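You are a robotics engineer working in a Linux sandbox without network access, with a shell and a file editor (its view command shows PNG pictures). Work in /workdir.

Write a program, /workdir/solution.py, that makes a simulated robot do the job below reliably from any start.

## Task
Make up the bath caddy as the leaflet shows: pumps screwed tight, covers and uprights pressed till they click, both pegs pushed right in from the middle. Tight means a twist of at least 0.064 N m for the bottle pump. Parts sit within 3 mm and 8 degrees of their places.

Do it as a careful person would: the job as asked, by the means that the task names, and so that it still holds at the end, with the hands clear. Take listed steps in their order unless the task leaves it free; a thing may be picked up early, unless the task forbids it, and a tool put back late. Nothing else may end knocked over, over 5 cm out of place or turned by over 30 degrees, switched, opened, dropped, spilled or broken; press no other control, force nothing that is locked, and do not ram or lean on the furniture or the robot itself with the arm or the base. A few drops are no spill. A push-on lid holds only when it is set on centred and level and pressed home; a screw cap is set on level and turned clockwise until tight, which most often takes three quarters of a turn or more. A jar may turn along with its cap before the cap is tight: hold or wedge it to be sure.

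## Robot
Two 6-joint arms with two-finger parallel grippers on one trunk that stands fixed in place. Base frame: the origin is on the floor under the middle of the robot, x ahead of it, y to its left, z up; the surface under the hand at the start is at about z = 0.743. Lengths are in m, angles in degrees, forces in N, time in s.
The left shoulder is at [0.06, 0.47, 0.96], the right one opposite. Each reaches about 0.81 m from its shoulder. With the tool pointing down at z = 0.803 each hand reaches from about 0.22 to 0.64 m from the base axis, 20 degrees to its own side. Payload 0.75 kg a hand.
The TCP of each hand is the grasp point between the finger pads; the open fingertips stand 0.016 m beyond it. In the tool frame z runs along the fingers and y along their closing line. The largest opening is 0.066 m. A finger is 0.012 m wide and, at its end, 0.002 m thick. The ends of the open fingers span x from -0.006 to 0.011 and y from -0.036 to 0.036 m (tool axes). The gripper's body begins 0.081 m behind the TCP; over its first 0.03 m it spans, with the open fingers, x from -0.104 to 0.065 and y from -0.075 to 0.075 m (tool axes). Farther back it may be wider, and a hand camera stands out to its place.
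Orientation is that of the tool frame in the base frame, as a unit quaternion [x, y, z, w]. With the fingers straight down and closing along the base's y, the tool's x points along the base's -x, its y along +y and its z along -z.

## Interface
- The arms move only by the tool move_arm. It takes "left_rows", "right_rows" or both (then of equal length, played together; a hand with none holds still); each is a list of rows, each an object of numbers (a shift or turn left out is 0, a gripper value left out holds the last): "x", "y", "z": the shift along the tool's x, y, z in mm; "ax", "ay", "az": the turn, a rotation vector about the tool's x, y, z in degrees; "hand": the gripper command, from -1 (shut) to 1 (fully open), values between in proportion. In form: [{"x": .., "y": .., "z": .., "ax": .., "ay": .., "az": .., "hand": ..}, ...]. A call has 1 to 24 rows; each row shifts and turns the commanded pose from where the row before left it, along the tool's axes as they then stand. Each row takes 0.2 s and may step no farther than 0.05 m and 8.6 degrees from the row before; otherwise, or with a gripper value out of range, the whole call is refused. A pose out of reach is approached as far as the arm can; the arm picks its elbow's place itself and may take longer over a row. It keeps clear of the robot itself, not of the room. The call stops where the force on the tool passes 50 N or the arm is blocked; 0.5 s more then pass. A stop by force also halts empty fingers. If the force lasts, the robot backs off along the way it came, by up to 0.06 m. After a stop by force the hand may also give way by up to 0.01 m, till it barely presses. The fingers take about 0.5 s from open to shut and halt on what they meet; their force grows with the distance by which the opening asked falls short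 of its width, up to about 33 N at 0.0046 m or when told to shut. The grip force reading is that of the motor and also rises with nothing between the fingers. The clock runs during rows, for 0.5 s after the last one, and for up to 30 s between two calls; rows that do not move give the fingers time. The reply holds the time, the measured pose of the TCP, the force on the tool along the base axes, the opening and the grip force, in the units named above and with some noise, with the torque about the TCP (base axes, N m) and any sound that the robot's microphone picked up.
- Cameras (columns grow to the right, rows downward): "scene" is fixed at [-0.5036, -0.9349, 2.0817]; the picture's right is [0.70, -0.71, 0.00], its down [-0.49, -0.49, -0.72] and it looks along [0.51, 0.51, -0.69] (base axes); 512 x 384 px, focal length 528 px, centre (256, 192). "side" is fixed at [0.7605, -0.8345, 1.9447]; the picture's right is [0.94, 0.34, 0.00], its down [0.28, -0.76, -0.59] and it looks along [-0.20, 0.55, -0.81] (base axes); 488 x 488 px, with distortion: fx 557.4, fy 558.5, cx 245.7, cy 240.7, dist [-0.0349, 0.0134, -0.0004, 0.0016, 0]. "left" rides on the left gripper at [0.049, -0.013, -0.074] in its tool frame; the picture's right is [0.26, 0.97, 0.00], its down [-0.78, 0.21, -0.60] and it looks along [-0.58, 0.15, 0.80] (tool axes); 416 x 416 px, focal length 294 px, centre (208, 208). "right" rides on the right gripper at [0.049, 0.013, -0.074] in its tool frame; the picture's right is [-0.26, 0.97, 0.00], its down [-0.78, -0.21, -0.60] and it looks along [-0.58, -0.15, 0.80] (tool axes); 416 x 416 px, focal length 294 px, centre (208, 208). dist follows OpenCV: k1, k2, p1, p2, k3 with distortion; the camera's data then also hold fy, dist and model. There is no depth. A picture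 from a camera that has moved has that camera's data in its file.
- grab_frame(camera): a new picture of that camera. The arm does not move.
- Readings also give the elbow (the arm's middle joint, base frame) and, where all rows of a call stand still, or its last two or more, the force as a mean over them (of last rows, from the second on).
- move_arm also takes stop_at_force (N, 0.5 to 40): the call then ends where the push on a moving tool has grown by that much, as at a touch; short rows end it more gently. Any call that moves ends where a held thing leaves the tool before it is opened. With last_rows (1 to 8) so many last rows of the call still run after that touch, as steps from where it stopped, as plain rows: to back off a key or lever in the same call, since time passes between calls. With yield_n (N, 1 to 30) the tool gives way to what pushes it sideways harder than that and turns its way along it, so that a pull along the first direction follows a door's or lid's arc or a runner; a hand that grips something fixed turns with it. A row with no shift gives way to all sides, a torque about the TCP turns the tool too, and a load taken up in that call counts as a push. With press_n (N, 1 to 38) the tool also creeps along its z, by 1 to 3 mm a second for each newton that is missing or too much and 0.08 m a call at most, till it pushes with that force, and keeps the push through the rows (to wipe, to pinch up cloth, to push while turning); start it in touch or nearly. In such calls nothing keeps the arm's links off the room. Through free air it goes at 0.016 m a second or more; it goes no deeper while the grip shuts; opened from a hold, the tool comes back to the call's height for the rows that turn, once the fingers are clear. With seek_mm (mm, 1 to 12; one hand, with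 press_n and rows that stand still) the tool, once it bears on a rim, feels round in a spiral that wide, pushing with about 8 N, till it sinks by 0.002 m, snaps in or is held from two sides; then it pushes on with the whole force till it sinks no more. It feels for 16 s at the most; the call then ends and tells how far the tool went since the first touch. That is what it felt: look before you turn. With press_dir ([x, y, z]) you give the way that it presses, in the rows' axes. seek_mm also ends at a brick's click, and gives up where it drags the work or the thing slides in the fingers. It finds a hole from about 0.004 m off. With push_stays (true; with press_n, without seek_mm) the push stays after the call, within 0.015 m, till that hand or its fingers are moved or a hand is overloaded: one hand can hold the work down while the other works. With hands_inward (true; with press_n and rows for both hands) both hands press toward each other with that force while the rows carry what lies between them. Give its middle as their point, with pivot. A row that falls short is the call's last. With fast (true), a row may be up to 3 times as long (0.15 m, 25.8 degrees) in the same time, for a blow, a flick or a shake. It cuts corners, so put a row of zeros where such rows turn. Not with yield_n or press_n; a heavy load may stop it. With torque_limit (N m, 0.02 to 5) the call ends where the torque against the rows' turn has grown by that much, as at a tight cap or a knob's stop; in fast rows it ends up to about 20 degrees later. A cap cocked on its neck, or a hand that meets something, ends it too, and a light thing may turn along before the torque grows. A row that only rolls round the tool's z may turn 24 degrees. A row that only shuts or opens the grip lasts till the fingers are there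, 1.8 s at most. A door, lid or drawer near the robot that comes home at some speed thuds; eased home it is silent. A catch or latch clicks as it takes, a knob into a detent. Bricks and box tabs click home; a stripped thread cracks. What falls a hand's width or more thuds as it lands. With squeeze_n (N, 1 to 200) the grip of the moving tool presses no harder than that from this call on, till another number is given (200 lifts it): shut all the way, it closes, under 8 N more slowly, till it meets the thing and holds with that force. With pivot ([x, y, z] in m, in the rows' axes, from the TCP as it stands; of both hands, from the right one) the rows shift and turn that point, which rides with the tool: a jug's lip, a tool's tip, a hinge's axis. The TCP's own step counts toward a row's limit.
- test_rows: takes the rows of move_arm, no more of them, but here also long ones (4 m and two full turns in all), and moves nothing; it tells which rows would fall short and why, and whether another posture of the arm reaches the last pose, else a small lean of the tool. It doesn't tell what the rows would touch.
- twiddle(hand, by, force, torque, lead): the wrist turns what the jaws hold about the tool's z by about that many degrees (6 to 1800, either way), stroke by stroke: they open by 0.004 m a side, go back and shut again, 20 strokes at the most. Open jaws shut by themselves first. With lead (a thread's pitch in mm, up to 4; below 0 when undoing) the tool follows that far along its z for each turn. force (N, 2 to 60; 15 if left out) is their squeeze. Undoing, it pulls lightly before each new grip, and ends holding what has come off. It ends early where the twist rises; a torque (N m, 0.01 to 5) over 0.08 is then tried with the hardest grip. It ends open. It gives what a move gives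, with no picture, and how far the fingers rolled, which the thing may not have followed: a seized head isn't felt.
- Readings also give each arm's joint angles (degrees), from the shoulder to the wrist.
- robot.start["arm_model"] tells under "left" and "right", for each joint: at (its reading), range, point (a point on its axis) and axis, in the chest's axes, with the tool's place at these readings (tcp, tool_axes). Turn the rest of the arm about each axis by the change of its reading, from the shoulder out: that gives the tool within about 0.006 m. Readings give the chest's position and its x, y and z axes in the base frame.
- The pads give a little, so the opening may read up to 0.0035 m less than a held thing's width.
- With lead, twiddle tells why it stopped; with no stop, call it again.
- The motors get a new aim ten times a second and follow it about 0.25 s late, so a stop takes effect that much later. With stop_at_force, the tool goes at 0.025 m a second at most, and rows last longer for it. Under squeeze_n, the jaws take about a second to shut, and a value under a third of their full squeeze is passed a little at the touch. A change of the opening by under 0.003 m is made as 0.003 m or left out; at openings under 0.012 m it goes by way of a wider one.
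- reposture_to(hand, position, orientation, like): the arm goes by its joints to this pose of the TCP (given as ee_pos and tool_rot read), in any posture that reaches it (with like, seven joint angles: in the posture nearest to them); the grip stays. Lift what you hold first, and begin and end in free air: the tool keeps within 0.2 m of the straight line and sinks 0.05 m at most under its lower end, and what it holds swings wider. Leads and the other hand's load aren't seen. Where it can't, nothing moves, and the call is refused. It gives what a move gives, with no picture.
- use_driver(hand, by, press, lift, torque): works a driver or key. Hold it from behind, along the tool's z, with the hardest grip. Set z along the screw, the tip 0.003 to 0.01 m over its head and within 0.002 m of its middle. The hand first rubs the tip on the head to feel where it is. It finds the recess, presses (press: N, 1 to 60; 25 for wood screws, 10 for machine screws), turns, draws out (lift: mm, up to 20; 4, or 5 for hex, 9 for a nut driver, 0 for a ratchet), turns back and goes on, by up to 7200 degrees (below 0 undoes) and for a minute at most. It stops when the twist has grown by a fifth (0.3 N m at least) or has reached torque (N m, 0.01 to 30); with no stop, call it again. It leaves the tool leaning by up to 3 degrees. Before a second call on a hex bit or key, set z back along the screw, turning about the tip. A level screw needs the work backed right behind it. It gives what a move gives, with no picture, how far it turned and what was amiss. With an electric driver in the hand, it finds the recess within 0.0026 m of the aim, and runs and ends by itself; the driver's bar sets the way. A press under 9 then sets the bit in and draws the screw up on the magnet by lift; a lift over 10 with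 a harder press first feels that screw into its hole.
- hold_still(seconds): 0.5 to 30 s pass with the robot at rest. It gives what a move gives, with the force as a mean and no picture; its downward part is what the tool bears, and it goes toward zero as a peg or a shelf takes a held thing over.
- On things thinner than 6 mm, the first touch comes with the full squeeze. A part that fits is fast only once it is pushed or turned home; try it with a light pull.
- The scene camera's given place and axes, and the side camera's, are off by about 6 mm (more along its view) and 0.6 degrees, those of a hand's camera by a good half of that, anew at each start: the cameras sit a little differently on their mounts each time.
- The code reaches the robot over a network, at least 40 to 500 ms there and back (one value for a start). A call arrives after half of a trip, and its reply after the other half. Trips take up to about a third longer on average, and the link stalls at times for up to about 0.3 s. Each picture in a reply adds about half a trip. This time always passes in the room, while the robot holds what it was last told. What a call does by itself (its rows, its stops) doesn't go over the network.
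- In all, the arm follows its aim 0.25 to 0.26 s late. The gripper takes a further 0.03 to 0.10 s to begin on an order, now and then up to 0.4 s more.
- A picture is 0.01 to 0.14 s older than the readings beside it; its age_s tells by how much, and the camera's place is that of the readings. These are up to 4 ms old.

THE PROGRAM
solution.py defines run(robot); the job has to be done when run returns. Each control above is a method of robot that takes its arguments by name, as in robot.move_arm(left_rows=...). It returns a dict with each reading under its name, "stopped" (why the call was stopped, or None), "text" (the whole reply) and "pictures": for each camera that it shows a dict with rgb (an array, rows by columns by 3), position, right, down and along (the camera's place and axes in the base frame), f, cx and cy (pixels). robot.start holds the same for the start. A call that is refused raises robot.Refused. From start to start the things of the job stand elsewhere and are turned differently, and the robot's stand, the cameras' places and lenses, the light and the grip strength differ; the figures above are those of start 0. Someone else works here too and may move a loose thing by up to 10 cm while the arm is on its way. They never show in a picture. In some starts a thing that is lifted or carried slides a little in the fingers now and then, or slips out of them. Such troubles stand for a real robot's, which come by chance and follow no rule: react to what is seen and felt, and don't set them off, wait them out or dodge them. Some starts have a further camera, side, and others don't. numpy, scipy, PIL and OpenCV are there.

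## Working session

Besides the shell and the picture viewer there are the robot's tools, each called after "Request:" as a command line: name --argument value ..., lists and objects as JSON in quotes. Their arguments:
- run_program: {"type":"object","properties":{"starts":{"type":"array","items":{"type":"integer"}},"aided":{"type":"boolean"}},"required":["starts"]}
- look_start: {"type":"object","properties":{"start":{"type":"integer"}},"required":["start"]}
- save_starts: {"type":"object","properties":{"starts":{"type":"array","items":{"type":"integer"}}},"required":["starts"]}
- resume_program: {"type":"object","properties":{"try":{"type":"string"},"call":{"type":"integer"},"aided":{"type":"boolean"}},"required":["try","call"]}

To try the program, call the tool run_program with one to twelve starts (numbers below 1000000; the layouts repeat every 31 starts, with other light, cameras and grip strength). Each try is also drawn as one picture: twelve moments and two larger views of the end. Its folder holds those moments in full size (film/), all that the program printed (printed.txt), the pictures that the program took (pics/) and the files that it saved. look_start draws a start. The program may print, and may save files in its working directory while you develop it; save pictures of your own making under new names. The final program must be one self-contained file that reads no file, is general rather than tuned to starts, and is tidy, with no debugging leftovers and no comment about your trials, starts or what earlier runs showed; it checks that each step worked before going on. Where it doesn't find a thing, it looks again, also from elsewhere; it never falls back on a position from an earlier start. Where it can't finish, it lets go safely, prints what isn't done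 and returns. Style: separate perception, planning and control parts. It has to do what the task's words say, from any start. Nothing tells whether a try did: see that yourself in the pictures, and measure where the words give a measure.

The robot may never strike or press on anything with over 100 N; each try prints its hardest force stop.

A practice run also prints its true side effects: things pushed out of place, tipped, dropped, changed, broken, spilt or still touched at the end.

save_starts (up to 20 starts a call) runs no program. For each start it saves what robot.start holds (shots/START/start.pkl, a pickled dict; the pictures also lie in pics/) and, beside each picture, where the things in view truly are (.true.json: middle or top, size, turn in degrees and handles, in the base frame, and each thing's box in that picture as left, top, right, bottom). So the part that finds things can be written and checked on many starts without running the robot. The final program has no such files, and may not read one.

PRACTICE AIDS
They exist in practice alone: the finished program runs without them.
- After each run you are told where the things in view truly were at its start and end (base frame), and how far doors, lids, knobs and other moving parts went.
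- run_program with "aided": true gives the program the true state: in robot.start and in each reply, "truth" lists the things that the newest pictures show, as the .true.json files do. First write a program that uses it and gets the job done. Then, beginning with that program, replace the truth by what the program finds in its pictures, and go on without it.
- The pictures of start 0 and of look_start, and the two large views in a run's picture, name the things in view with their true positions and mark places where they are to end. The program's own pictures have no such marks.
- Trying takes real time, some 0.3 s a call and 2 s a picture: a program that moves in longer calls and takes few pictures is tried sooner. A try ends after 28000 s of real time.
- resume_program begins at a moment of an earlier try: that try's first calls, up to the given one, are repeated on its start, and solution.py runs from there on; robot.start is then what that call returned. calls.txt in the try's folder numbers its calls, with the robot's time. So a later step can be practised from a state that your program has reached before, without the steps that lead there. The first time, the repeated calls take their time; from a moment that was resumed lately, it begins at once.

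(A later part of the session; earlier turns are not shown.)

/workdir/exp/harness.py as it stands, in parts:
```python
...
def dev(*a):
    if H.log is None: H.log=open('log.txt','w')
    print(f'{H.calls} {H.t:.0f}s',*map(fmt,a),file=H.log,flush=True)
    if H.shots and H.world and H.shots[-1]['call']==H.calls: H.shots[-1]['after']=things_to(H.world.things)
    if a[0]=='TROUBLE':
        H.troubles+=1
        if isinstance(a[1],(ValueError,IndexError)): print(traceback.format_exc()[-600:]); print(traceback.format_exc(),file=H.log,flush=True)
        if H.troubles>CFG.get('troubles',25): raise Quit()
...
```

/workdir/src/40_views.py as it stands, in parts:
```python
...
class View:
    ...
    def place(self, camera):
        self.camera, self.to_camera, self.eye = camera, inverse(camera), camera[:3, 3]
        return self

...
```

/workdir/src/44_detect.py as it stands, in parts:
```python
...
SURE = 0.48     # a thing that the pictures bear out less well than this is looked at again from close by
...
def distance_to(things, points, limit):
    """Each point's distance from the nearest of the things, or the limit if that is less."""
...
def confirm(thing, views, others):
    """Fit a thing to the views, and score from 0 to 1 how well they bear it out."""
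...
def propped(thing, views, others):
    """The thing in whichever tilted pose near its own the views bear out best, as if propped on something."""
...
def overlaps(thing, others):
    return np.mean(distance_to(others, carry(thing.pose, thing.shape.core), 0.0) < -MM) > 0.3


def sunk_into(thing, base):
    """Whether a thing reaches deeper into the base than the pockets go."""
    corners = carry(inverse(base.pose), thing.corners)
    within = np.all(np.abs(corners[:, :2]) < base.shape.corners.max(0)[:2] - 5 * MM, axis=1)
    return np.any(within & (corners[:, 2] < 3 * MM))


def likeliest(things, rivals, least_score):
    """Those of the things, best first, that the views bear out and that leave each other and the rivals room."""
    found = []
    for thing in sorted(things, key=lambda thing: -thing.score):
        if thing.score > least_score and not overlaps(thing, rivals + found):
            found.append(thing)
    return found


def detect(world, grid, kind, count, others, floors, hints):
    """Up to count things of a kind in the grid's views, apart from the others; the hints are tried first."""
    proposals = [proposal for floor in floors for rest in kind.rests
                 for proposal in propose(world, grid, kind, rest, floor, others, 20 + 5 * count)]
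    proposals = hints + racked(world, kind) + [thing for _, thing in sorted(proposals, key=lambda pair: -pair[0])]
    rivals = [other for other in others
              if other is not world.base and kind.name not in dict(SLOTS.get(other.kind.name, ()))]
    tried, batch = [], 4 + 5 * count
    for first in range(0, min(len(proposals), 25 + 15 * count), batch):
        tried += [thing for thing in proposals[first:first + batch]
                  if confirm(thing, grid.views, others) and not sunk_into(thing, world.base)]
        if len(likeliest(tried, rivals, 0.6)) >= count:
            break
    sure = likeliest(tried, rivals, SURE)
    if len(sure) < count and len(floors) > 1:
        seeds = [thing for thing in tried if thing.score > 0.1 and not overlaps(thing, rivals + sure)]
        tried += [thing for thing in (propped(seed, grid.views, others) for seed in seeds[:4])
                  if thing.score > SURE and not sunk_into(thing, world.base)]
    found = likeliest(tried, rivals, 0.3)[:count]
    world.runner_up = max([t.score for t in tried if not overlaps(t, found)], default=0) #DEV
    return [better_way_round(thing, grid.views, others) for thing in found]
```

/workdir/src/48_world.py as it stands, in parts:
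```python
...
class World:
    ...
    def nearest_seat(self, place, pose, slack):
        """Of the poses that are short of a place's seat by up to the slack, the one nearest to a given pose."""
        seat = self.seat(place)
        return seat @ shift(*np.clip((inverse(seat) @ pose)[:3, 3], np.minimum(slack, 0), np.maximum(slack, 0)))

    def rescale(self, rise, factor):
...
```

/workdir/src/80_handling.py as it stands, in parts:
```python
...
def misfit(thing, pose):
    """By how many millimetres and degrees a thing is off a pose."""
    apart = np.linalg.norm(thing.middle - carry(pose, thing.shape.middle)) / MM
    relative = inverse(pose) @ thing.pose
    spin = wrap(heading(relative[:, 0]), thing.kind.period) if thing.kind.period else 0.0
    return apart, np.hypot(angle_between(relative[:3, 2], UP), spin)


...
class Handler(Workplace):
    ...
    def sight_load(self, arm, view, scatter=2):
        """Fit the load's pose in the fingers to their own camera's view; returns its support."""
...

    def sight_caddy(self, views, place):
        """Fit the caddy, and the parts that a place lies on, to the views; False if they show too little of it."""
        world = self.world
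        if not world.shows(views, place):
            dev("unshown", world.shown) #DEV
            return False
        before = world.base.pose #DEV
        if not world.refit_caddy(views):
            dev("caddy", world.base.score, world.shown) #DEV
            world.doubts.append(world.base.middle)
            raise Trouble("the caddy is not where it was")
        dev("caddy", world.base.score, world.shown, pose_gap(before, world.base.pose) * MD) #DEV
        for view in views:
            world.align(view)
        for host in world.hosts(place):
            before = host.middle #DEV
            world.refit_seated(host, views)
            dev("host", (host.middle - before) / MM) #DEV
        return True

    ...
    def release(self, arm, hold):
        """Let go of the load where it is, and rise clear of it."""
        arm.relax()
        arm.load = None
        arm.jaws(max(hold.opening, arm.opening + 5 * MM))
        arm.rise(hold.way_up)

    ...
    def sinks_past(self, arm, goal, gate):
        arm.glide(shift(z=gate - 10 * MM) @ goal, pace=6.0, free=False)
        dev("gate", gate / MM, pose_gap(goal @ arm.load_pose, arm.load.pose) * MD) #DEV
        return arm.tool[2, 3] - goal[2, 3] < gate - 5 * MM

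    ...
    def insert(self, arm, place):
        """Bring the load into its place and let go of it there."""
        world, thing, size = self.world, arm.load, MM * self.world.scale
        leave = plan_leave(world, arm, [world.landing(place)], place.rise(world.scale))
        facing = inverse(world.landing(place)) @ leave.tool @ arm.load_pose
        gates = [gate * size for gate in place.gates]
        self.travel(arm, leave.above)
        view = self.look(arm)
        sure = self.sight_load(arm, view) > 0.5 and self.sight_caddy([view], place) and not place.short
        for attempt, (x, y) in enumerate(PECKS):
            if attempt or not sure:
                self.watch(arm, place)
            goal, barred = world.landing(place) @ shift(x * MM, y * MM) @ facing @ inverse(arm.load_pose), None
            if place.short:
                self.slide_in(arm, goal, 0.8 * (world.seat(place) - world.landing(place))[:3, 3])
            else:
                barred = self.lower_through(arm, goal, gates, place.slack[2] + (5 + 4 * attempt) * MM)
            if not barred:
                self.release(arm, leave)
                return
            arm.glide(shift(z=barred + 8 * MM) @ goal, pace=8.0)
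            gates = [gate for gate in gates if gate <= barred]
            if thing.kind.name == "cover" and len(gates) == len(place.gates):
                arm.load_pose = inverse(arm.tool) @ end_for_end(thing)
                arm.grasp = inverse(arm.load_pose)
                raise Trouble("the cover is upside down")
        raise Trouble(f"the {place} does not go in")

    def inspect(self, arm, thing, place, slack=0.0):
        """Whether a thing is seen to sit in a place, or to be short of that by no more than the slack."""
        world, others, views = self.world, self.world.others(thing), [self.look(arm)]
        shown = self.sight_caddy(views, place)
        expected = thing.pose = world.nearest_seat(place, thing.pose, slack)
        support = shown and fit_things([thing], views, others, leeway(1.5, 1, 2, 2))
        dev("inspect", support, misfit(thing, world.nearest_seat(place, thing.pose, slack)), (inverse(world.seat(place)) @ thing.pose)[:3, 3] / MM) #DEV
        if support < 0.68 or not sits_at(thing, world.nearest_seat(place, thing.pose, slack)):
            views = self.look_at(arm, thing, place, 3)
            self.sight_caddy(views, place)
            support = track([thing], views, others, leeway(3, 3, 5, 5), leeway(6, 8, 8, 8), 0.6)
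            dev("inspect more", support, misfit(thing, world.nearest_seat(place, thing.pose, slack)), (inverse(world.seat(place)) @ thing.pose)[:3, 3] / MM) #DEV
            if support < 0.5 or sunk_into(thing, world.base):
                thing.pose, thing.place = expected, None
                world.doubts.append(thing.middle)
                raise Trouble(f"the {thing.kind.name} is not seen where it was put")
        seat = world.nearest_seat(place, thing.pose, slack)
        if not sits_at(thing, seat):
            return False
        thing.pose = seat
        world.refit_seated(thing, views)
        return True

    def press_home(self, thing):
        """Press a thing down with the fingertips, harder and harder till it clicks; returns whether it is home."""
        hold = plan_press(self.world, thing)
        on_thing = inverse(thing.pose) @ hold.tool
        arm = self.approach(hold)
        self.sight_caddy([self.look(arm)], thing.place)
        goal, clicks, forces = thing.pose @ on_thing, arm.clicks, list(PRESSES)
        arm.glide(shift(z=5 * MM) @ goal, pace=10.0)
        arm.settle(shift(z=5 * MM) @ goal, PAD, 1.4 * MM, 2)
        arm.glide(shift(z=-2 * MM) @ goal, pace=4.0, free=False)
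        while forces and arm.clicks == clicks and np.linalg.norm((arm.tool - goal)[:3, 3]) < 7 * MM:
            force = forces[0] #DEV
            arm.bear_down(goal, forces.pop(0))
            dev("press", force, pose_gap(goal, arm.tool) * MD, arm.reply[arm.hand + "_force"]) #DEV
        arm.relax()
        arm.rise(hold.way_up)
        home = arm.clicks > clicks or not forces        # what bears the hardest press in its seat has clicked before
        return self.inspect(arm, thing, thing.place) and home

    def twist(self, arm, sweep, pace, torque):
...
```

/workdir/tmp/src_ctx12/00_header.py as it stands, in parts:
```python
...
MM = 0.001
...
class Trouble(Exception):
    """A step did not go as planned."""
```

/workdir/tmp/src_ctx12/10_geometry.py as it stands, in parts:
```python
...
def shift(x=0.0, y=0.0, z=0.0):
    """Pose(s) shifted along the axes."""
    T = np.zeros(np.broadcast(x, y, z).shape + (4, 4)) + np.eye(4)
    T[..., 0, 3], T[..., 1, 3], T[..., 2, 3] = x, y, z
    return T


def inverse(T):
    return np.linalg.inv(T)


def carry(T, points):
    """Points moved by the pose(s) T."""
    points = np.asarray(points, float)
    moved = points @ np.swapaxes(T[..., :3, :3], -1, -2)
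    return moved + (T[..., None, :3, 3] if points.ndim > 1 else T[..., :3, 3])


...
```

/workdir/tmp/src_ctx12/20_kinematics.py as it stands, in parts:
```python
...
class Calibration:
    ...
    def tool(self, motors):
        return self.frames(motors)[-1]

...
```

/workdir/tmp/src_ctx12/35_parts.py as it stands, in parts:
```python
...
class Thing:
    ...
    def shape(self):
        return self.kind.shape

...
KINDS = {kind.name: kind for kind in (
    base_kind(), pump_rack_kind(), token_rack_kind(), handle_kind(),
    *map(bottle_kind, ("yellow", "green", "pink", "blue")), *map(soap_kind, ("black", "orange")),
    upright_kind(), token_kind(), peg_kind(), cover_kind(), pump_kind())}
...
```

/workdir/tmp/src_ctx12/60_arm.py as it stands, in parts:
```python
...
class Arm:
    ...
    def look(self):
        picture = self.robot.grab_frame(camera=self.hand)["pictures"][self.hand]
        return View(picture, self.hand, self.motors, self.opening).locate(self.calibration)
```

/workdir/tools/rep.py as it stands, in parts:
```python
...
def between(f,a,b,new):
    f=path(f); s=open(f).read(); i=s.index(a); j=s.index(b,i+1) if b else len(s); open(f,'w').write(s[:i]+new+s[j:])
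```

View /workdir/tmp/m.png

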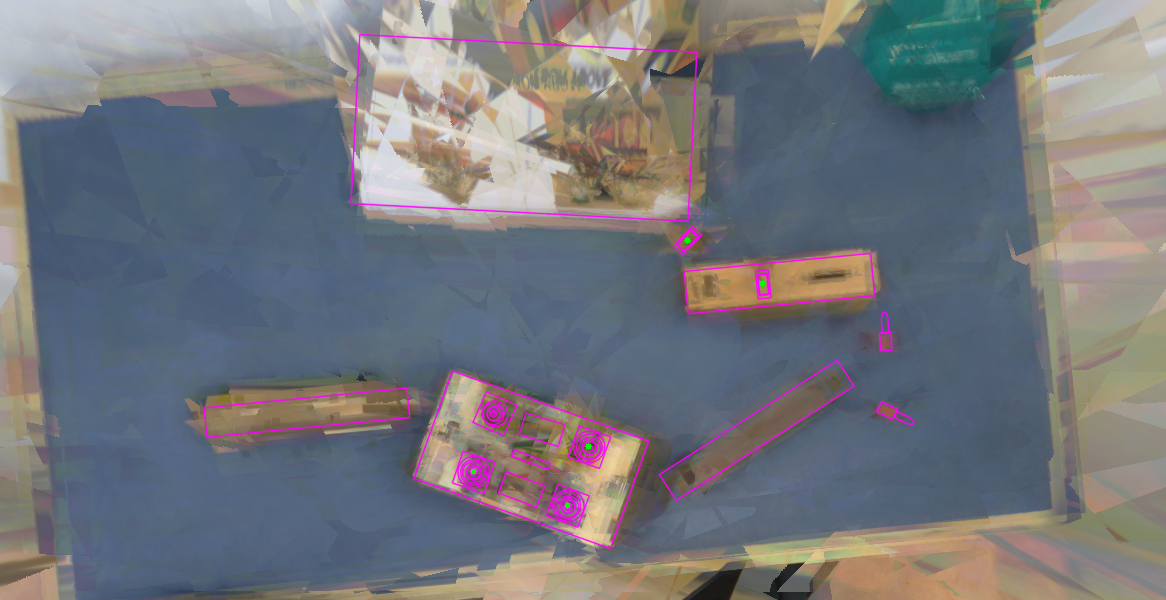

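```bash
cd /workdir && tools/ed <<'E'
rep('48_','''        return seat @ shift(*np.clip((inverse(seat) @ pose)[:3, 3], np.minimum(slack, 0), np.maximum(slack, 0)))
''','''        offset = (inverse(seat) @ pose)[:3, 3]
        play = np.array([2, 2, 0]) * MM * (place.host == "bottle" and offset[2] < 2 * MM)   # the bottle's in its pocket
        return seat @ shift(*np.clip(offset, np.minimum(slack, 0) - play, np.maximum(slack, 0) + play))
''')
rep('80_','return arm.tool[2, 3] - goal[2, 3] < gate - 5 * MM','return arm.tool[2, 3] - goal[2, 3] < gate - 6 * MM',
'''    def inspect(self, arm, thing, place, slack=0.0):''','''    def inspect(self, arm, thing, place, slack=0.0, closely=False):''',
'if support < 0.68 or not sits_at','if closely or support < 0.68 or not sits_at',
'''        home = arm.clicks > clicks or not forces        # what bears the hardest press in its seat has clicked before
        return self.inspect(arm, thing, thing.place) and home
''','''        clicked = arm.clicks > clicks
        home = clicked or not forces        # what bears the hardest press in its seat has clicked before
        return self.inspect(arm, thing, thing.place, closely=not clicked) and home
''',
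'''            if not barred:
                self.release(arm, leave)
''','''            if not barred:
                if thing.kind.name == "cover" and not self.holds_as_before(arm):
                    raise Trouble("the cover has caught on the pump")
                self.release(arm, leave)
''',
'''    def sight_caddy(self''','''    def holds_as_before(self, arm):
        """Whether the load is seen to have neither swung nor slid far between the pads."""
        before = arm.load_pose
        support = self.sight_load(arm, self.look(arm), 6)
        apart, turned = misfit(arm.load, arm.tool @ before)
        dev("held", support, apart, turned) #DEV
        return support > 0.3 and apart < 10 and turned < 15

    def sight_caddy(self''')
between('44_','def sunk_into','def likeliest','''def sunk_into(thing, base):
    """Whether a thing reaches deeper into the base than the pockets go."""
    corners = carry(inverse(base.pose), thing.corners)
    within = np.all(np.abs(corners[:, :2]) < base.shape.corners.max(0)[:2] - 5 * MM, axis=1)
    return np.any(within & (corners[:, 2] < 3 * MM))


def could_rest(world, thing, others):
    """Whether the table or some other thing bears a thing, and the base leaves it room."""
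    skin = carry(thing.pose, thing.shape.skin)
    bearers = [other for other in others if other.kind.name in KINDS]
    gaps = np.minimum(skin[:, 2] - world.table, distance_to(bearers, skin, 0.01))
    return gaps.min() < 8 * MM and not sunk_into(thing, world.base)


''')
rep('44_','''if confirm(thing, grid.views, others) and not sunk_into(thing, world.base)]''','''if confirm(thing, grid.views, others) and could_rest(world, thing, others)]''',
'''        seeds = [thing for thing in tried if thing.score > 0.1 and not overlaps(thing, rivals + sure)]
        tried += [thing for thing in (propped(seed, grid.views, others) for seed in seeds[:4])
                  if thing.score > SURE and not sunk_into(thing, world.base)]
''','''        seeds = [thing for thing in tried if thing.score > 0.1 and not overlaps(thing, rivals + sure)][:4]
        seeds += [replace(hint, pose=shift(z=0.02) @ hint.pose) for hint in hints if hint.score > 0.1]
        tried += [thing for thing in (propped(seed, grid.views, others) for seed in seeds)
                  if thing.score > SURE and could_rest(world, thing, others)]
''')
E
tools/lg 050_start72 423 760 'MOVE|====|TROUBLE|>>|stroke|inspect' | cut -c1-90 | grep -v "torque grew" | head -50; tools/lg 050_start72 580 596 | cut -c1-100
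```

```text
423 inspect 0.85 [1.6 0.2] [-1 1.4 0]
423 ===== back right pump cpu 94 real 1431
423 MOVE pump left 53 final cost 0.65 1.18 at [427.5 298.6 791.5] tilt 0.45 q [-25 23 107 
448 inspect 0.89 [0.7 0.2] [-0.3 -0.4 5.1]
461 stroke 319.1 319.1 False False [-1.2 -0.4 -2.8] 24.4
474 stroke 318.4 637.5 False False [-1.1 -0.4 -3.6] 24.1
483 stroke 58.2 695.7 True False [-0.4 0.1 -1.1] 24.4
490 stroke 18.0 713.8 True False [-0.9 -0.1 -4] 23.5
498 stroke 18.5 732.3 True False [-0.9 0.8 -3.5] 23.7
506 stroke 19.6 751.9 True False [-1.1 -0.2 -2.2] 24.1
514 stroke 23.2 775.1 True False [-0.9 0.7 -3.3] 23.9
522 stroke 18.5 793.5 True False [-0.9 0.2 -2.3] 24.1
530 stroke 18.8 812.4 True False [-1.1 0.1 -3.3] 23.5
538 stroke 18.8 831.1 True False [-0.6 0 -4.1] 23.5
546 stroke 21.6 852.7 True False [-0.8 -0.6 -2.5] 24.1
554 stroke 21.7 874.4 True False [-0.6 -0.2 -3.4] 23.7
562 stroke 21.1 895.4 True False [-1 0.5 -2.6] 24.1
570 stroke 20.0 915.4 True False [-1 0.2 -3.3] 23.5
578 stroke 24.7 940.1 True False [-0.8 -0.1 -2.8] 24.1
586 stroke 23.3 963.5 True False [-0.2 -0.6 -2.5] 24.1
592    >> stopped in row 19 (left hand): the held thing left the tool
594 stroke 26.1 989.6 True False [-4.1 -4.8 -3.8] 0.00
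598 stroke 0.00 989.6 False False [0.6 -0.4 0.9] 21.6
603 inspect 0.86 [0.6 0.7] [-0.1 -0 0.4]
603 TROUBLE the back right pump is not fast yet
614 stroke 22.8 22.8 True False [-1 -0.2 -2.6] 24.1
622 stroke 22.3 45.1 True False [-0.8 0 -2.3] 24.1
630 stroke 21.3 66.4 True False [-1 0.5 -3.4] 23.5
638 stroke 21.1 87.5 True False [-1.1 0.8 -3.1] 23.5
644    >> stopped in row 19 (left hand): the held thing left the tool
646 stroke 26.7 114.2 True False [-4.8 -2 -6.1] 0.00
650 stroke 0.00 114.2 False False [1.5 0.2 2.5] 17.4
655 inspect 0.84 [0.6 0.1] [0.3 0.5 0.2]
655 TROUBLE the back right pump is not fast yet
663 stroke 20.7 20.7 True False [0.2 1.7 -3.8] 23.7
671 stroke 22.4 43.1 True False [-0 0.9 -3.7] 23.7
679 stroke 23.1 66.2 True False [-0 0.4 -3.6] 23.7
687 stroke 22.8 89.0 True False [-0.2 1.7 -4] 23.7
695 stroke 24.6 113.6 True False [-0.8 0.2 -3] 24.1
703 stroke 22.1 135.6 True False [-0.9 0.7 -3.7] 23.5
711 stroke 25.9 161.5 True False [-1 0.7 -2.3] 24.1
719 stroke 25.1 186.6 True False [-1.1 0.9 -2.6] 24.1
727 stroke 25.6 212.2 True False [-1.2 0.8 -3.7] 23.7
733    >> stopped in row 20 (left hand): the held thing left the tool
735 stroke 27.6 239.8 True False [-4.2 -1.1 -7.9] 0.00
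739 stroke 0.00 239.8 False False [2.7 0.6 2.6] 0.00
744 inspect 0.81 [1.1 0.9] [1.1 1.1 -0.6]
744 TROUBLE the back right pump is not fast yet
752 stroke 10.1 10.1 True False [0.3 0.1 -1.9] 24.6
759 stroke 26.2 36.3 True False [0.2 1.9 -5.3] 23.7
582 grip [0.4 -0.8 1 -0.1 -0.1 -0.1] 24.6
584    >> stopped in row 18 (left hand): the torque grew by the amount asked
585 twist 0.01 [-0.7 2.6 0.4] -0.50
586 stroke 23.3 963.5 True False [-0.2 -0.6 -2.5] 24.1
590 grip [0.6 -0.6 1.6 -0.1 -0.3 0.1] 24.4
592    >> stopped in row 19 (left hand): the held thing left the tool
593 twist 0.07 [-4.4 3.6 -0.5] -24.4
594 stroke 26.1 989.6 True False [-4.1 -4.8 -3.8] 0.00
```

```bash
cd /workdir && wc -l src/*.py && cat tools/dev.sh tools/mk.sh && grep -n "def \|^class " src/80_handling.py src/90_task.py
```

```text
    28 src/00_header.py
    86 src/10_geometry.py
   185 src/20_kinematics.py
   111 src/30_shapes.py
   217 src/35_parts.py
   249 src/40_views.py
   112 src/42_calibrate.py
   291 src/44_detect.py
   219 src/48_world.py
   136 src/50_paths.py
   384 src/54_grasps.py
   133 src/56_pushes.py
   191 src/60_arm.py
   119 src/70_hands.py
   366 src/80_handling.py
   211 src/90_task.py
  3038 total
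#!/bin/bash
# usage: dev.sh 'dict(resume=..., stop=[...], troubles=..)' [extra file]
cd /workdir; echo "CFG=${1:-dict()}" > tmp/cfg.py; tools/mk.sh src/*.py exp/state.py tmp/cfg.py exp/harness.py $2
#!/bin/bash
# usage: mk.sh files... -> solution.py
cd /workdir; python3 - "$@" <<'PY'
import sys
open('solution.py','w').write('\n\n'.join(open(f).read().strip('\n')+'\n' for f in sys.argv[1:]))
PY
python3 -m py_compile solution.py
python3 tools/lint.py solution.py
src/80_handling.py:13:def misfit(thing, pose):
src/80_handling.py:21:def sits_at(thing, pose):
src/80_handling.py:26:def between_pads(load_pose, grasp):
src/80_handling.py:32:class Handler(Workplace):
src/80_handling.py:35:    def approach(self, hold):
src/80_handling.py:40:    def sight_thing(self, arm, thing):
src/80_handling.py:57:    def sight_load(self, arm, view, scatter=2):
src/80_handling.py:68:    def holds_as_before(self, arm):
src/80_handling.py:76:    def sight_caddy(self, views, place):
src/80_handling.py:96:    def watch(self, arm, place):
src/80_handling.py:112:    def pick(self, thing, hold):
src/80_handling.py:139:    def lift(self, arm, hold):
src/80_handling.py:155:    def release(self, arm, hold):
src/80_handling.py:162:    def put_down(self, arm, pose):
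src/80_handling.py:175:    def push(self, thing, push):
src/80_handling.py:191:    def hover(self, arm, goal):
src/80_handling.py:196:    def sinks_past(self, arm, goal, gate):
src/80_handling.py:201:    def rubs_in(self, arm, goal, gate):
src/80_handling.py:209:    def lower_through(self, arm, goal, gates, shortfall):
src/80_handling.py:224:    def slide_in(self, arm, goal, way):
src/80_handling.py:232:    def insert(self, arm, place):
src/80_handling.py:262:    def inspect(self, arm, thing, place, slack=0.0, closely=False):
src/80_handling.py:285:    def press_home(self, thing):
src/80_handling.py:305:    def twist(self, arm, sweep, pace, torque):
src/80_handling.py:318:    def screw_tight(self, pump, hold, sweep):
src/80_handling.py:350:    def squeeze_home(self, peg):
src/90_task.py:9:class Job(Handler):
src/90_task.py:12:    def __init__(self, robot, world):
src/90_task.py:18:    def persist(self, tries, action, *arguments):
src/90_task.py:30:    def tidy_up(self):
src/90_task.py:44:    def get_bearings(self):
src/90_task.py:51:    def carry_out(self, move, place=None):
src/90_task.py:64:    def clear_away(self, things, coming):
src/90_task.py:72:    def station_base(self):
src/90_task.py:89:    def fetch_early(self):
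src/90_task.py:95:    def plan_filling(self, place):
src/90_task.py:109:    def draw_in(self, things, bearable=AWKWARD):
src/90_task.py:124:    def make_way(self, place):
src/90_task.py:135:    def fill(self, place):
src/90_task.py:159:    def accept(self, arm, thing, place, clicked=False):
src/90_task.py:169:    def screw_on(self, pump):
src/90_task.py:176:    def complete(self, place):
src/90_task.py:185:    def make_up_caddy(self):
src/90_task.py:200:    def withdraw(self):
src/90_task.py:206:def run(robot):
```

```bash
cd /workdir && cat src/80_handling.py
```

```text
# ======================================================================================================
# Control: handling the parts
# ======================================================================================================

IN_HAND = np.r_[np.array([2, 0.3, 2]) * MM, np.radians([0.4, 4, 0.4])]     # how a thing can shift between the pads
PECKS = [(0, 0), (0, 0), (0, 0), (0, 1.2), (0, -1.2), (1.2, 0), (-1.2, 0)]  # millimetres off the aim, try by try
THREAD_LEAD, LONGEST_THREAD = 3.5, 1150                                     # millimetres a turn, and degrees
RUNNING_TORQUE, TIGHT_TORQUE, STALL_TORQUE = 0.06, 0.12, 0.42
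PRESSES = (10, 17, 24, 31, 38)
HOLDING_FORCE = 8           # on a pump, so that the caddy does not turn with it


def misfit(thing, pose):
    """By how many millimetres and degrees a thing is off a pose."""
    apart = np.linalg.norm(thing.middle - carry(pose, thing.shape.middle)) / MM
    relative = inverse(pose) @ thing.pose
    spin = wrap(heading(relative[:, 0]), thing.kind.period) if thing.kind.period else 0.0
    return apart, np.hypot(angle_between(relative[:3, 2], UP), spin)


def sits_at(thing, pose):
    apart, turned = misfit(thing, pose)
    return apart < 2.7 and turned < 6


def between_pads(load_pose, grasp):
    """The pose, near a load's, in which it lies flat and centred between the pads as its grasp has it."""
    offset = unscrew(shift(*-PAD) @ load_pose @ grasp @ shift(*PAD))
    return about(PAD, screw(offset * [1, 0, 1, 0, 1, 0])) @ inverse(grasp)


class Handler(Workplace):
    """Takes things up, puts them down, and fits and fastens them in the caddy."""

    def approach(self, hold):
        arm = self.take_turn(hold.hand)
        self.travel(arm, hold.above, hold.opening)
        return arm

    def sight_thing(self, arm, thing):
        """Fit a thing to a view from just above it, and make sure that it is still where it was."""
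        world, view, before = self.world, self.look(arm), thing.pose
        spread = leeway(4, 0.7, spin=6) if thing.rest.firm else leeway(4, 1, 2, 6)
        track([thing], [view], world.others(thing), spread, leeway(4, spin=5), 0.55)
        support = fit_lengthwise(thing, [view], world.others(thing), spread, 0.05)
        dev("sight", thing.kind.name, support, misfit(thing, before)) #DEV
        apart, turned = misfit(thing, before)
        moved = apart > 6 or turned > 9
        if support < (0.8 if moved else 0.35):
            thing.pose, moved = before, False
            world.doubt_once(thing.middle)
        world.note_changes(view)
        if world.doubts or moved:
            raise Trouble(f"things have moved at the {thing.kind.name}")
        return thing.pose @ inverse(before)

    def sight_load(self, arm, view, scatter=2):
        """Fit the load's pose in the fingers to their own camera's view; returns its support."""
        thing, frame = arm.load, arm.tool @ shift(*PAD)
        before = thing.pose = arm.tool @ between_pads(arm.load_pose, arm.grasp)
        support = track([thing], [view], self.world.others(thing), IN_HAND, IN_HAND * scatter, 0.6, frame)
        dev("load", support, unscrew(shift(*-PAD) @ inverse(arm.tool) @ thing.pose @ inverse(arm.load_pose) @ shift(*PAD)) * MD, "op", arm.opening / MM) #DEV
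        if support < 0.3:
            thing.pose = before
        arm.load_pose = inverse(arm.tool) @ thing.pose
        return support

    def holds_as_before(self, arm):
        """Whether the load is seen to have neither swung nor slid far between the pads."""
        before = arm.load_pose
        support = self.sight_load(arm, self.look(arm), 6)
        apart, turned = misfit(arm.load, arm.tool @ before)
        dev("held", support, apart, turned) #DEV
        return support > 0.3 and apart < 10 and turned < 15

    def sight_caddy(self, views, place):
        """Fit the caddy, and the parts that a place lies on, to the views; False if they show too little of it."""
        world = self.world
        if not world.shows(views, place):
            dev("unshown", world.shown) #DEV
            return False
        before = world.base.pose #DEV
        if not world.refit_caddy(views):
            dev("caddy", world.base.score, world.shown) #DEV
            world.doubts.append(world.base.middle)
            raise Trouble("the caddy is not where it was")
        dev("caddy", world.base.score, world.shown, pose_gap(before, world.base.pose) * MD) #DEV
        for view in views:
            world.align(view)
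        for host in world.hosts(place):
            before = host.middle #DEV
            world.refit_seated(host, views)
            dev("host", (host.middle - before) / MM) #DEV
        return True

    def watch(self, arm, place):
        """Have the other hand look from the side at how the load stands to its place."""
        world, thing, onlooker = self.world, arm.load, self.arms[OTHER[arm.hand]]
        before = inverse(world.landing(place)) @ thing.pose #DEV
        with world.supposing([solid("gripper", *finger_solids(arm.opening), *BODY_SOLIDS, pose=arm.tool)]):
            views = self.look_at(onlooker, thing, place, 3)
            self.park(onlooker)
            if self.sight_caddy(views, place):
                spread = IN_HAND + leeway(1, 1, 0.1, 0.1)
                track([thing], views, world.others(thing), spread, spread, 0.6, arm.tool @ shift(*PAD))
                thing.score = fit_lengthwise(thing, views, world.others(thing), leeway(3, 1, 0.3, 0.3))
                if thing.score > 0.4:
                    arm.load_pose = inverse(arm.tool) @ thing.pose
                change = inverse(arm.tool) @ thing.pose @ inverse(world.landing(place) @ before) @ arm.tool #DEV
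                dev("watch", thing.score, unscrew(shift(*-PAD) @ change @ shift(*PAD)) * MD, "foot", pose_gap(before, inverse(world.landing(place)) @ thing.pose) * MD) #DEV

    def pick(self, thing, hold):
        """Take a thing and lift it; returns the arm that has it."""
        arm = self.approach(hold)
        goal = self.sight_thing(arm, thing) @ hold.tool
        for stage in shift(*np.outer(hold.way_up, (0.72, 0.36, 0))) @ goal:
            arm.glide(stage, pace=12.0)
            if arm.tool[2, 3] - stage[2, 3] > 5 * MM:
                dev("met", pose_gap(stage, arm.tool) * MD, pose_gap(goal, arm.tool) * MD) #DEV
                raise Trouble(f"the fingers have met something at the {thing.kind.name}")
        dev("down", pose_gap(goal, arm.tool) * MD, "op", arm.opening / MM, hold.opening / MM) #DEV
        arm.settle(goal, PAD, 1.6 * MM, 2)
        arm.jaws(0, thing.kind.squeeze)
        dev("shut", pose_gap(goal, arm.tool) * MD, "op", arm.opening / MM, hold.width / MM) #DEV
        tools, widths, _ = grasps(thing.kind, self.world.scale)
        if arm.shut:
            self.world.doubts.append(thing.middle)
            raise Trouble(f"the fingers have missed the {thing.kind.name}")
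        grasp = arm.grasp = tools[hold.grasp]
        pose = min(alike(thing.kind, thing.pose), key=lambda pose: np.linalg.norm(pose_gap(pose @ grasp, goal)[3:]))
        arm.load, arm.load_pose = thing, between_pads(inverse(arm.tool) @ pose, grasp)
        self.lift(arm, hold)
        square = abs(arm.opening + MM - widths[hold.grasp]) < 2.5 * MM
        self.sight_load(arm, self.look(arm), 2 if square else 5)
        if not square:
            raise Trouble(f"the {thing.kind.name} is askew in the fingers")
        return arm

    def lift(self, arm, hold):
        """Lift the load, but let go of it if a light pull does not move it."""
        thing, sidestep = arm.load, plan_sidestep(self.world, arm)
        start = shift(*sidestep) @ arm.tool
        if sidestep.any():
            dev("SIDESTEP", sidestep / MM) #DEV
            arm.glide(*shift(z=3 * MM) @ [arm.tool, start], pace=8.0, free=False)
        pull = 0.042 * np.linalg.norm(start[:3, 3] - shoulder(arm.hand))      # the arm is softer the farther it reaches
        arm.glide(shift(*pull * unit(hold.way_up)) @ start, free=False)
        dev("lift", pose_gap(start, arm.tool) * MD) #DEV
        if arm.tool[2, 3] - start[2, 3] < 7 * MM and thing is not self.world.base:
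            self.release(arm, hold)
            self.world.doubts.append(thing.middle)
            raise Trouble(f"the {thing.kind.name} does not come up")
        arm.glide(shift(*hold.way_up) @ start)

    def release(self, arm, hold):
        """Let go of the load where it is, and rise clear of it."""
        arm.relax()
        arm.load = None
        arm.jaws(max(hold.opening, arm.opening + 5 * MM))
        arm.rise(hold.way_up)

    def put_down(self, arm, pose):
        """Leave the load on the table at a pose."""
        thing, leave = arm.load, plan_leave(self.world, arm, [pose], TABLE_RISE)
        destination = leave.tool @ arm.load_pose
        self.travel(arm, leave.above)
        self.sight_load(arm, self.look(arm))
        goal = destination @ inverse(arm.load_pose)
        arm.glide(shift(z=0.03) @ goal, shift(z=-1.5 * MM) @ goal, pace=10.0, free=False)
        dev("put", pose_gap(goal, arm.tool) * MD) #DEV
        self.release(arm, leave)
        thing.pose = shift(*(thing.pose - destination)[:2, 3]) @ destination
        thing.rest = min(thing.kind.rests, key=lambda rest: abs(rest.attitude[2, 2] - destination[2, 2]))

    def push(self, thing, push):
        """Push or drag a thing over the mat with the fingertips."""
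        dev("PUSH", thing.kind.name, push.hand, "cost", push.cost, "tilt", angle_between(pushing_tools(push.hand, push.spots)[0, :3, 2], -UP), "at", thing.middle / MM, heading(thing.pose[:3, 2]), "to", carry(push.outcome, thing.shape.middle) / MM, heading(push.outcome[:3, 2])) #DEV
        arm = self.approach(push)
        start, *way = pushing_tools(arm.hand, carry(self.sight_thing(arm, thing), push.spots))
        self.world.doubts.append(thing.middle)
        arm.glide(start, pace=6.0, free=False)
        dev("pushed", pose_gap(start, arm.tool) * MD) #DEV
        if arm.tool[2, 3] - start[2, 3] > 15 * MM:
            raise Trouble(f"the fingers do not get down to the {thing.kind.name}")
        arm.glide(*way, pace=6.0, free=False)
        dev("pushed", pose_gap(way[-1], arm.tool) * MD) #DEV
        thing.pose = push.outcome
        arm.relax()
        arm.rise(0.04 * UP)

    def hover(self, arm, goal):
        arm.glide(goal, pace=8.0)
        arm.settle(goal, carry(arm.load_pose, arm.load.shape.corners), 0.9 * MM)
        dev("over", pose_gap(goal @ arm.load_pose, arm.load.pose) * MD) #DEV

    def sinks_past(self, arm, goal, gate):
        arm.glide(shift(z=gate - 10 * MM) @ goal, pace=6.0, free=False)
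        dev("gate", gate / MM, pose_gap(goal @ arm.load_pose, arm.load.pose) * MD) #DEV
        return arm.tool[2, 3] - goal[2, 3] < gate - 6 * MM

    def rubs_in(self, arm, goal, gate):
        """Rub the load lightly round on the rim that bars it; returns whether it has dropped in."""
        height = arm.tool[2, 3] - goal[2, 3] - 2.5 * MM
        spiral = (turn("z", np.linspace(0, 900, 31)) @ shift(np.linspace(2, 5.5, 31) * MM, 0, height))[:, :3, 3]
        arm.follow(posture(arm.hand, shift(*spiral.T) @ goal), pace=4.0, free=False)
        dev("rubbed") #DEV
        return self.sinks_past(arm, goal, gate)

    def lower_through(self, arm, goal, gates, shortfall):
        """Lower the load to the goal through openings at those heights; returns the height of one that bars it."""
        for passed, gate in zip((None, *gates), gates):
            self.hover(arm, shift(z=gate + 5 * MM) @ goal)
            held_up = arm.tool[2, 3] - goal[2, 3] - gate - 5 * MM
            if passed and held_up > 3.5 * MM:       # it has only slid up between the pads
                return passed
            if held_up > 9 * MM:
                raise Trouble(f"the {arm.load.kind.name} has met something on its way down")
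            if not (self.sinks_past(arm, goal, gate) or (gate == gates[-1] and self.rubs_in(arm, goal, gate))):
                return gate
        arm.glide(shift(z=-3 * MM) @ goal, pace=6.0, free=False)
        dev("bottom", pose_gap(goal @ arm.load_pose, arm.load.pose) * MD) #DEV
        return gates[-1] if arm.tool[2, 3] - goal[2, 3] > shortfall else None

    def slide_in(self, arm, goal, way):
        """Set the load down at the goal, and slide it a way from there."""
        self.hover(arm, shift(z=5 * MM) @ goal)
        arm.glide(shift(z=0.5 * MM) @ goal, pace=6.0, free=False)
        dev("landed", pose_gap(goal @ arm.load_pose, arm.load.pose) * MD) #DEV
        arm.glide(shift(*way - 0.5 * MM * UP) @ goal, pace=4.0, free=False)
        dev("slid", 1.0, pose_gap(goal @ arm.load_pose, arm.load.pose) * MD) #DEV

    def insert(self, arm, place):
        """Bring the load into its place and let go of it there."""
        world, thing, size = self.world, arm.load, MM * self.world.scale
        leave = plan_leave(world, arm, [world.landing(place)], place.rise(world.scale))
        facing = inverse(world.landing(place)) @ leave.tool @ arm.load_pose
        gates = [gate * size for gate in place.gates]
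        self.travel(arm, leave.above)
        view = self.look(arm)
        sure = self.sight_load(arm, view) > 0.5 and self.sight_caddy([view], place) and not place.short
        for attempt, (x, y) in enumerate(PECKS):
            if attempt or not sure:
                self.watch(arm, place)
            goal, barred = world.landing(place) @ shift(x * MM, y * MM) @ facing @ inverse(arm.load_pose), None
            if place.short:
                self.slide_in(arm, goal, 0.8 * (world.seat(place) - world.landing(place))[:3, 3])
            else:
                barred = self.lower_through(arm, goal, gates, place.slack[2] + (5 + 4 * attempt) * MM)
            if not barred:
                if thing.kind.name == "cover" and not self.holds_as_before(arm):
                    raise Trouble("the cover has caught on the pump")
                self.release(arm, leave)
                return
            arm.glide(shift(z=barred + 8 * MM) @ goal, pace=8.0)
            gates = [gate for gate in gates if gate <= barred]
            if thing.kind.name == "cover" and len(gates) == len(place.gates):
                arm.load_pose = inverse(arm.tool) @ end_for_end(thing)
                arm.grasp = inverse(arm.load_pose)
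                raise Trouble("the cover is upside down")
        raise Trouble(f"the {place} does not go in")

    def inspect(self, arm, thing, place, slack=0.0, closely=False):
        """Whether a thing is seen to sit in a place, or to be short of that by no more than the slack."""
        world, others, views = self.world, self.world.others(thing), [self.look(arm)]
        shown = self.sight_caddy(views, place)
        expected = thing.pose = world.nearest_seat(place, thing.pose, slack)
        support = shown and fit_things([thing], views, others, leeway(1.5, 1, 2, 2))
        dev("inspect", support, misfit(thing, world.nearest_seat(place, thing.pose, slack)), (inverse(world.seat(place)) @ thing.pose)[:3, 3] / MM) #DEV
        if closely or support < 0.68 or not sits_at(thing, world.nearest_seat(place, thing.pose, slack)):
            views = self.look_at(arm, thing, place, 3)
            self.sight_caddy(views, place)
            support = track([thing], views, others, leeway(3, 3, 5, 5), leeway(6, 8, 8, 8), 0.6)
            dev("inspect more", support, misfit(thing, world.nearest_seat(place, thing.pose, slack)), (inverse(world.seat(place)) @ thing.pose)[:3, 3] / MM) #DEV
            if support < 0.5 or sunk_into(thing, world.base):
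                thing.pose, thing.place = expected, None
                world.doubts.append(thing.middle)
                raise Trouble(f"the {thing.kind.name} is not seen where it was put")
        seat = world.nearest_seat(place, thing.pose, slack)
        if not sits_at(thing, seat):
            return False
        thing.pose = seat
        world.refit_seated(thing, views)
        return True

    def press_home(self, thing):
        """Press a thing down with the fingertips, harder and harder till it clicks; returns whether it is home."""
        hold = plan_press(self.world, thing)
        on_thing = inverse(thing.pose) @ hold.tool
        arm = self.approach(hold)
        self.sight_caddy([self.look(arm)], thing.place)
        goal, clicks, forces = thing.pose @ on_thing, arm.clicks, list(PRESSES)
        arm.glide(shift(z=5 * MM) @ goal, pace=10.0)
        arm.settle(shift(z=5 * MM) @ goal, PAD, 1.4 * MM, 2)
        arm.glide(shift(z=-2 * MM) @ goal, pace=4.0, free=False)
        while forces and arm.clicks == clicks and np.linalg.norm((arm.tool - goal)[:3, 3]) < 7 * MM:
            force = forces[0] #DEV
            arm.bear_down(goal, forces.pop(0))
            dev("press", force, pose_gap(goal, arm.tool) * MD, arm.reply[arm.hand + "_force"]) #DEV
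        arm.relax()
        arm.rise(hold.way_up)
        clicked = arm.clicks > clicks
        home = clicked or not forces        # what bears the hardest press in its seat has clicked before
        return self.inspect(arm, thing, thing.place, closely=not clicked) and home

    def twist(self, arm, sweep, pace, torque):
        """Bear down on what the fingers hold and turn it clockwise; returns whether it resisted with that torque."""
        width, count = arm.opening, int(np.ceil(sweep / pace / 22))
        for _ in range(count):
            arm.bear_down(arm.tool, HOLDING_FORCE)      # this also unwinds the wrist, so the torque grows from nothing
            stopped = arm.roll(sweep / count, pace, THREAD_LEAD, torque_limit=torque)
            resisted = bool(stopped) or arm.torque > STALL_TORQUE or abs(arm.opening - width) > 0.6 * MM
            dev("twist", arm.torque, arm.reply[arm.hand + "_force"], (arm.opening - width) / MM) #DEV
            if resisted:
                break
        arm.relax()
        return resisted

    def screw_tight(self, pump, hold, sweep):
        """Turn a pump stroke by stroke till it is tight; returns whether it then sits on its bottle."""
        world = self.world
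        arm, before = self.approach(hold), pump.middle
        views = [self.look(arm)]
        self.sight_caddy(views, pump.place)
        fit_things([pump], views, world.others(pump), leeway(1.5, 0.5))
        grip = shift(*pump.middle - before) @ hold.tool
        lowest = grip[2, 3] - (pump.pose - world.seat(pump.place))[2, 3]
        turned, snug, stalls = 0.0, False, 0
        arm.glide(shift(z=0.04) @ grip, grip, pace=12.0)
        for _ in range(24):
            arm.settle(grip, np.zeros(3), MM)
            arm.jaws(0)
            roll, gripped, firmly = arm.motors[5], abs(arm.opening - hold.width) < 3 * MM, snug
            dev("grip", pose_gap(grip, arm.tool) * MD, arm.opening / MM) #DEV
            snug = gripped and self.twist(arm, *((33, 1.5, TIGHT_TORQUE) if firmly else (sweep, 4, RUNNING_TORQUE)))
            stroke = arm.motors[5] - roll
            turned += stroke
            stalled = snug and stroke < 15                      # resistance that comes later may be mere rubbing
            stalls = stalls * (stroke < 45) + stalled * (1 + firmly)
            tight = stalls > 1 or turned > LONGEST_THREAD       # beyond that, the hardest grip slips on the collar
            dev("stroke", stroke, turned, snug, tight, pose_gap(grip, arm.tool)[:3] / MM, arm.opening / MM) #DEV
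            arm.jaws(hold.opening)
            if tight or not gripped:
                break
            grip = shift(z=max(-THREAD_LEAD * MM * stroke / 360, lowest - grip[2, 3])) @ grip
            arm.roll(-stroke, 22)
        arm.rise(hold.way_up)
        world.follow_turn([self.look(arm)], pump)
        return self.inspect(arm, pump, pump.place) and tight

    def squeeze_home(self, peg):
        """Squeeze a peg right into its upright; returns whether its head then touches the tenon."""
        world = self.world
        hold = plan_squeeze(world, peg)
        on_peg = inverse(peg.pose) @ hold.tool
        arm = self.approach(hold)
        self.sight_caddy([self.look(arm)], peg.place)
        goal = peg.pose @ on_peg
        arm.glide(shift(z=0.02) @ goal, goal, pace=8.0)
        arm.settle(goal, PAD, MM)
        arm.jaws(0)
        gap = arm.opening - 33.4 * MM * world.scale
        dev("squeezed", pose_gap(goal, arm.tool) * MD, gap / MM) #DEV
        arm.jaws(hold.opening)
        arm.rise(hold.way_up)
        peg.pose = world.seat(peg.place) @ shift(-max(gap, 0.0))
        return self.inspect(arm, peg, peg.place) and abs(gap + MM) < 2 * MM
```

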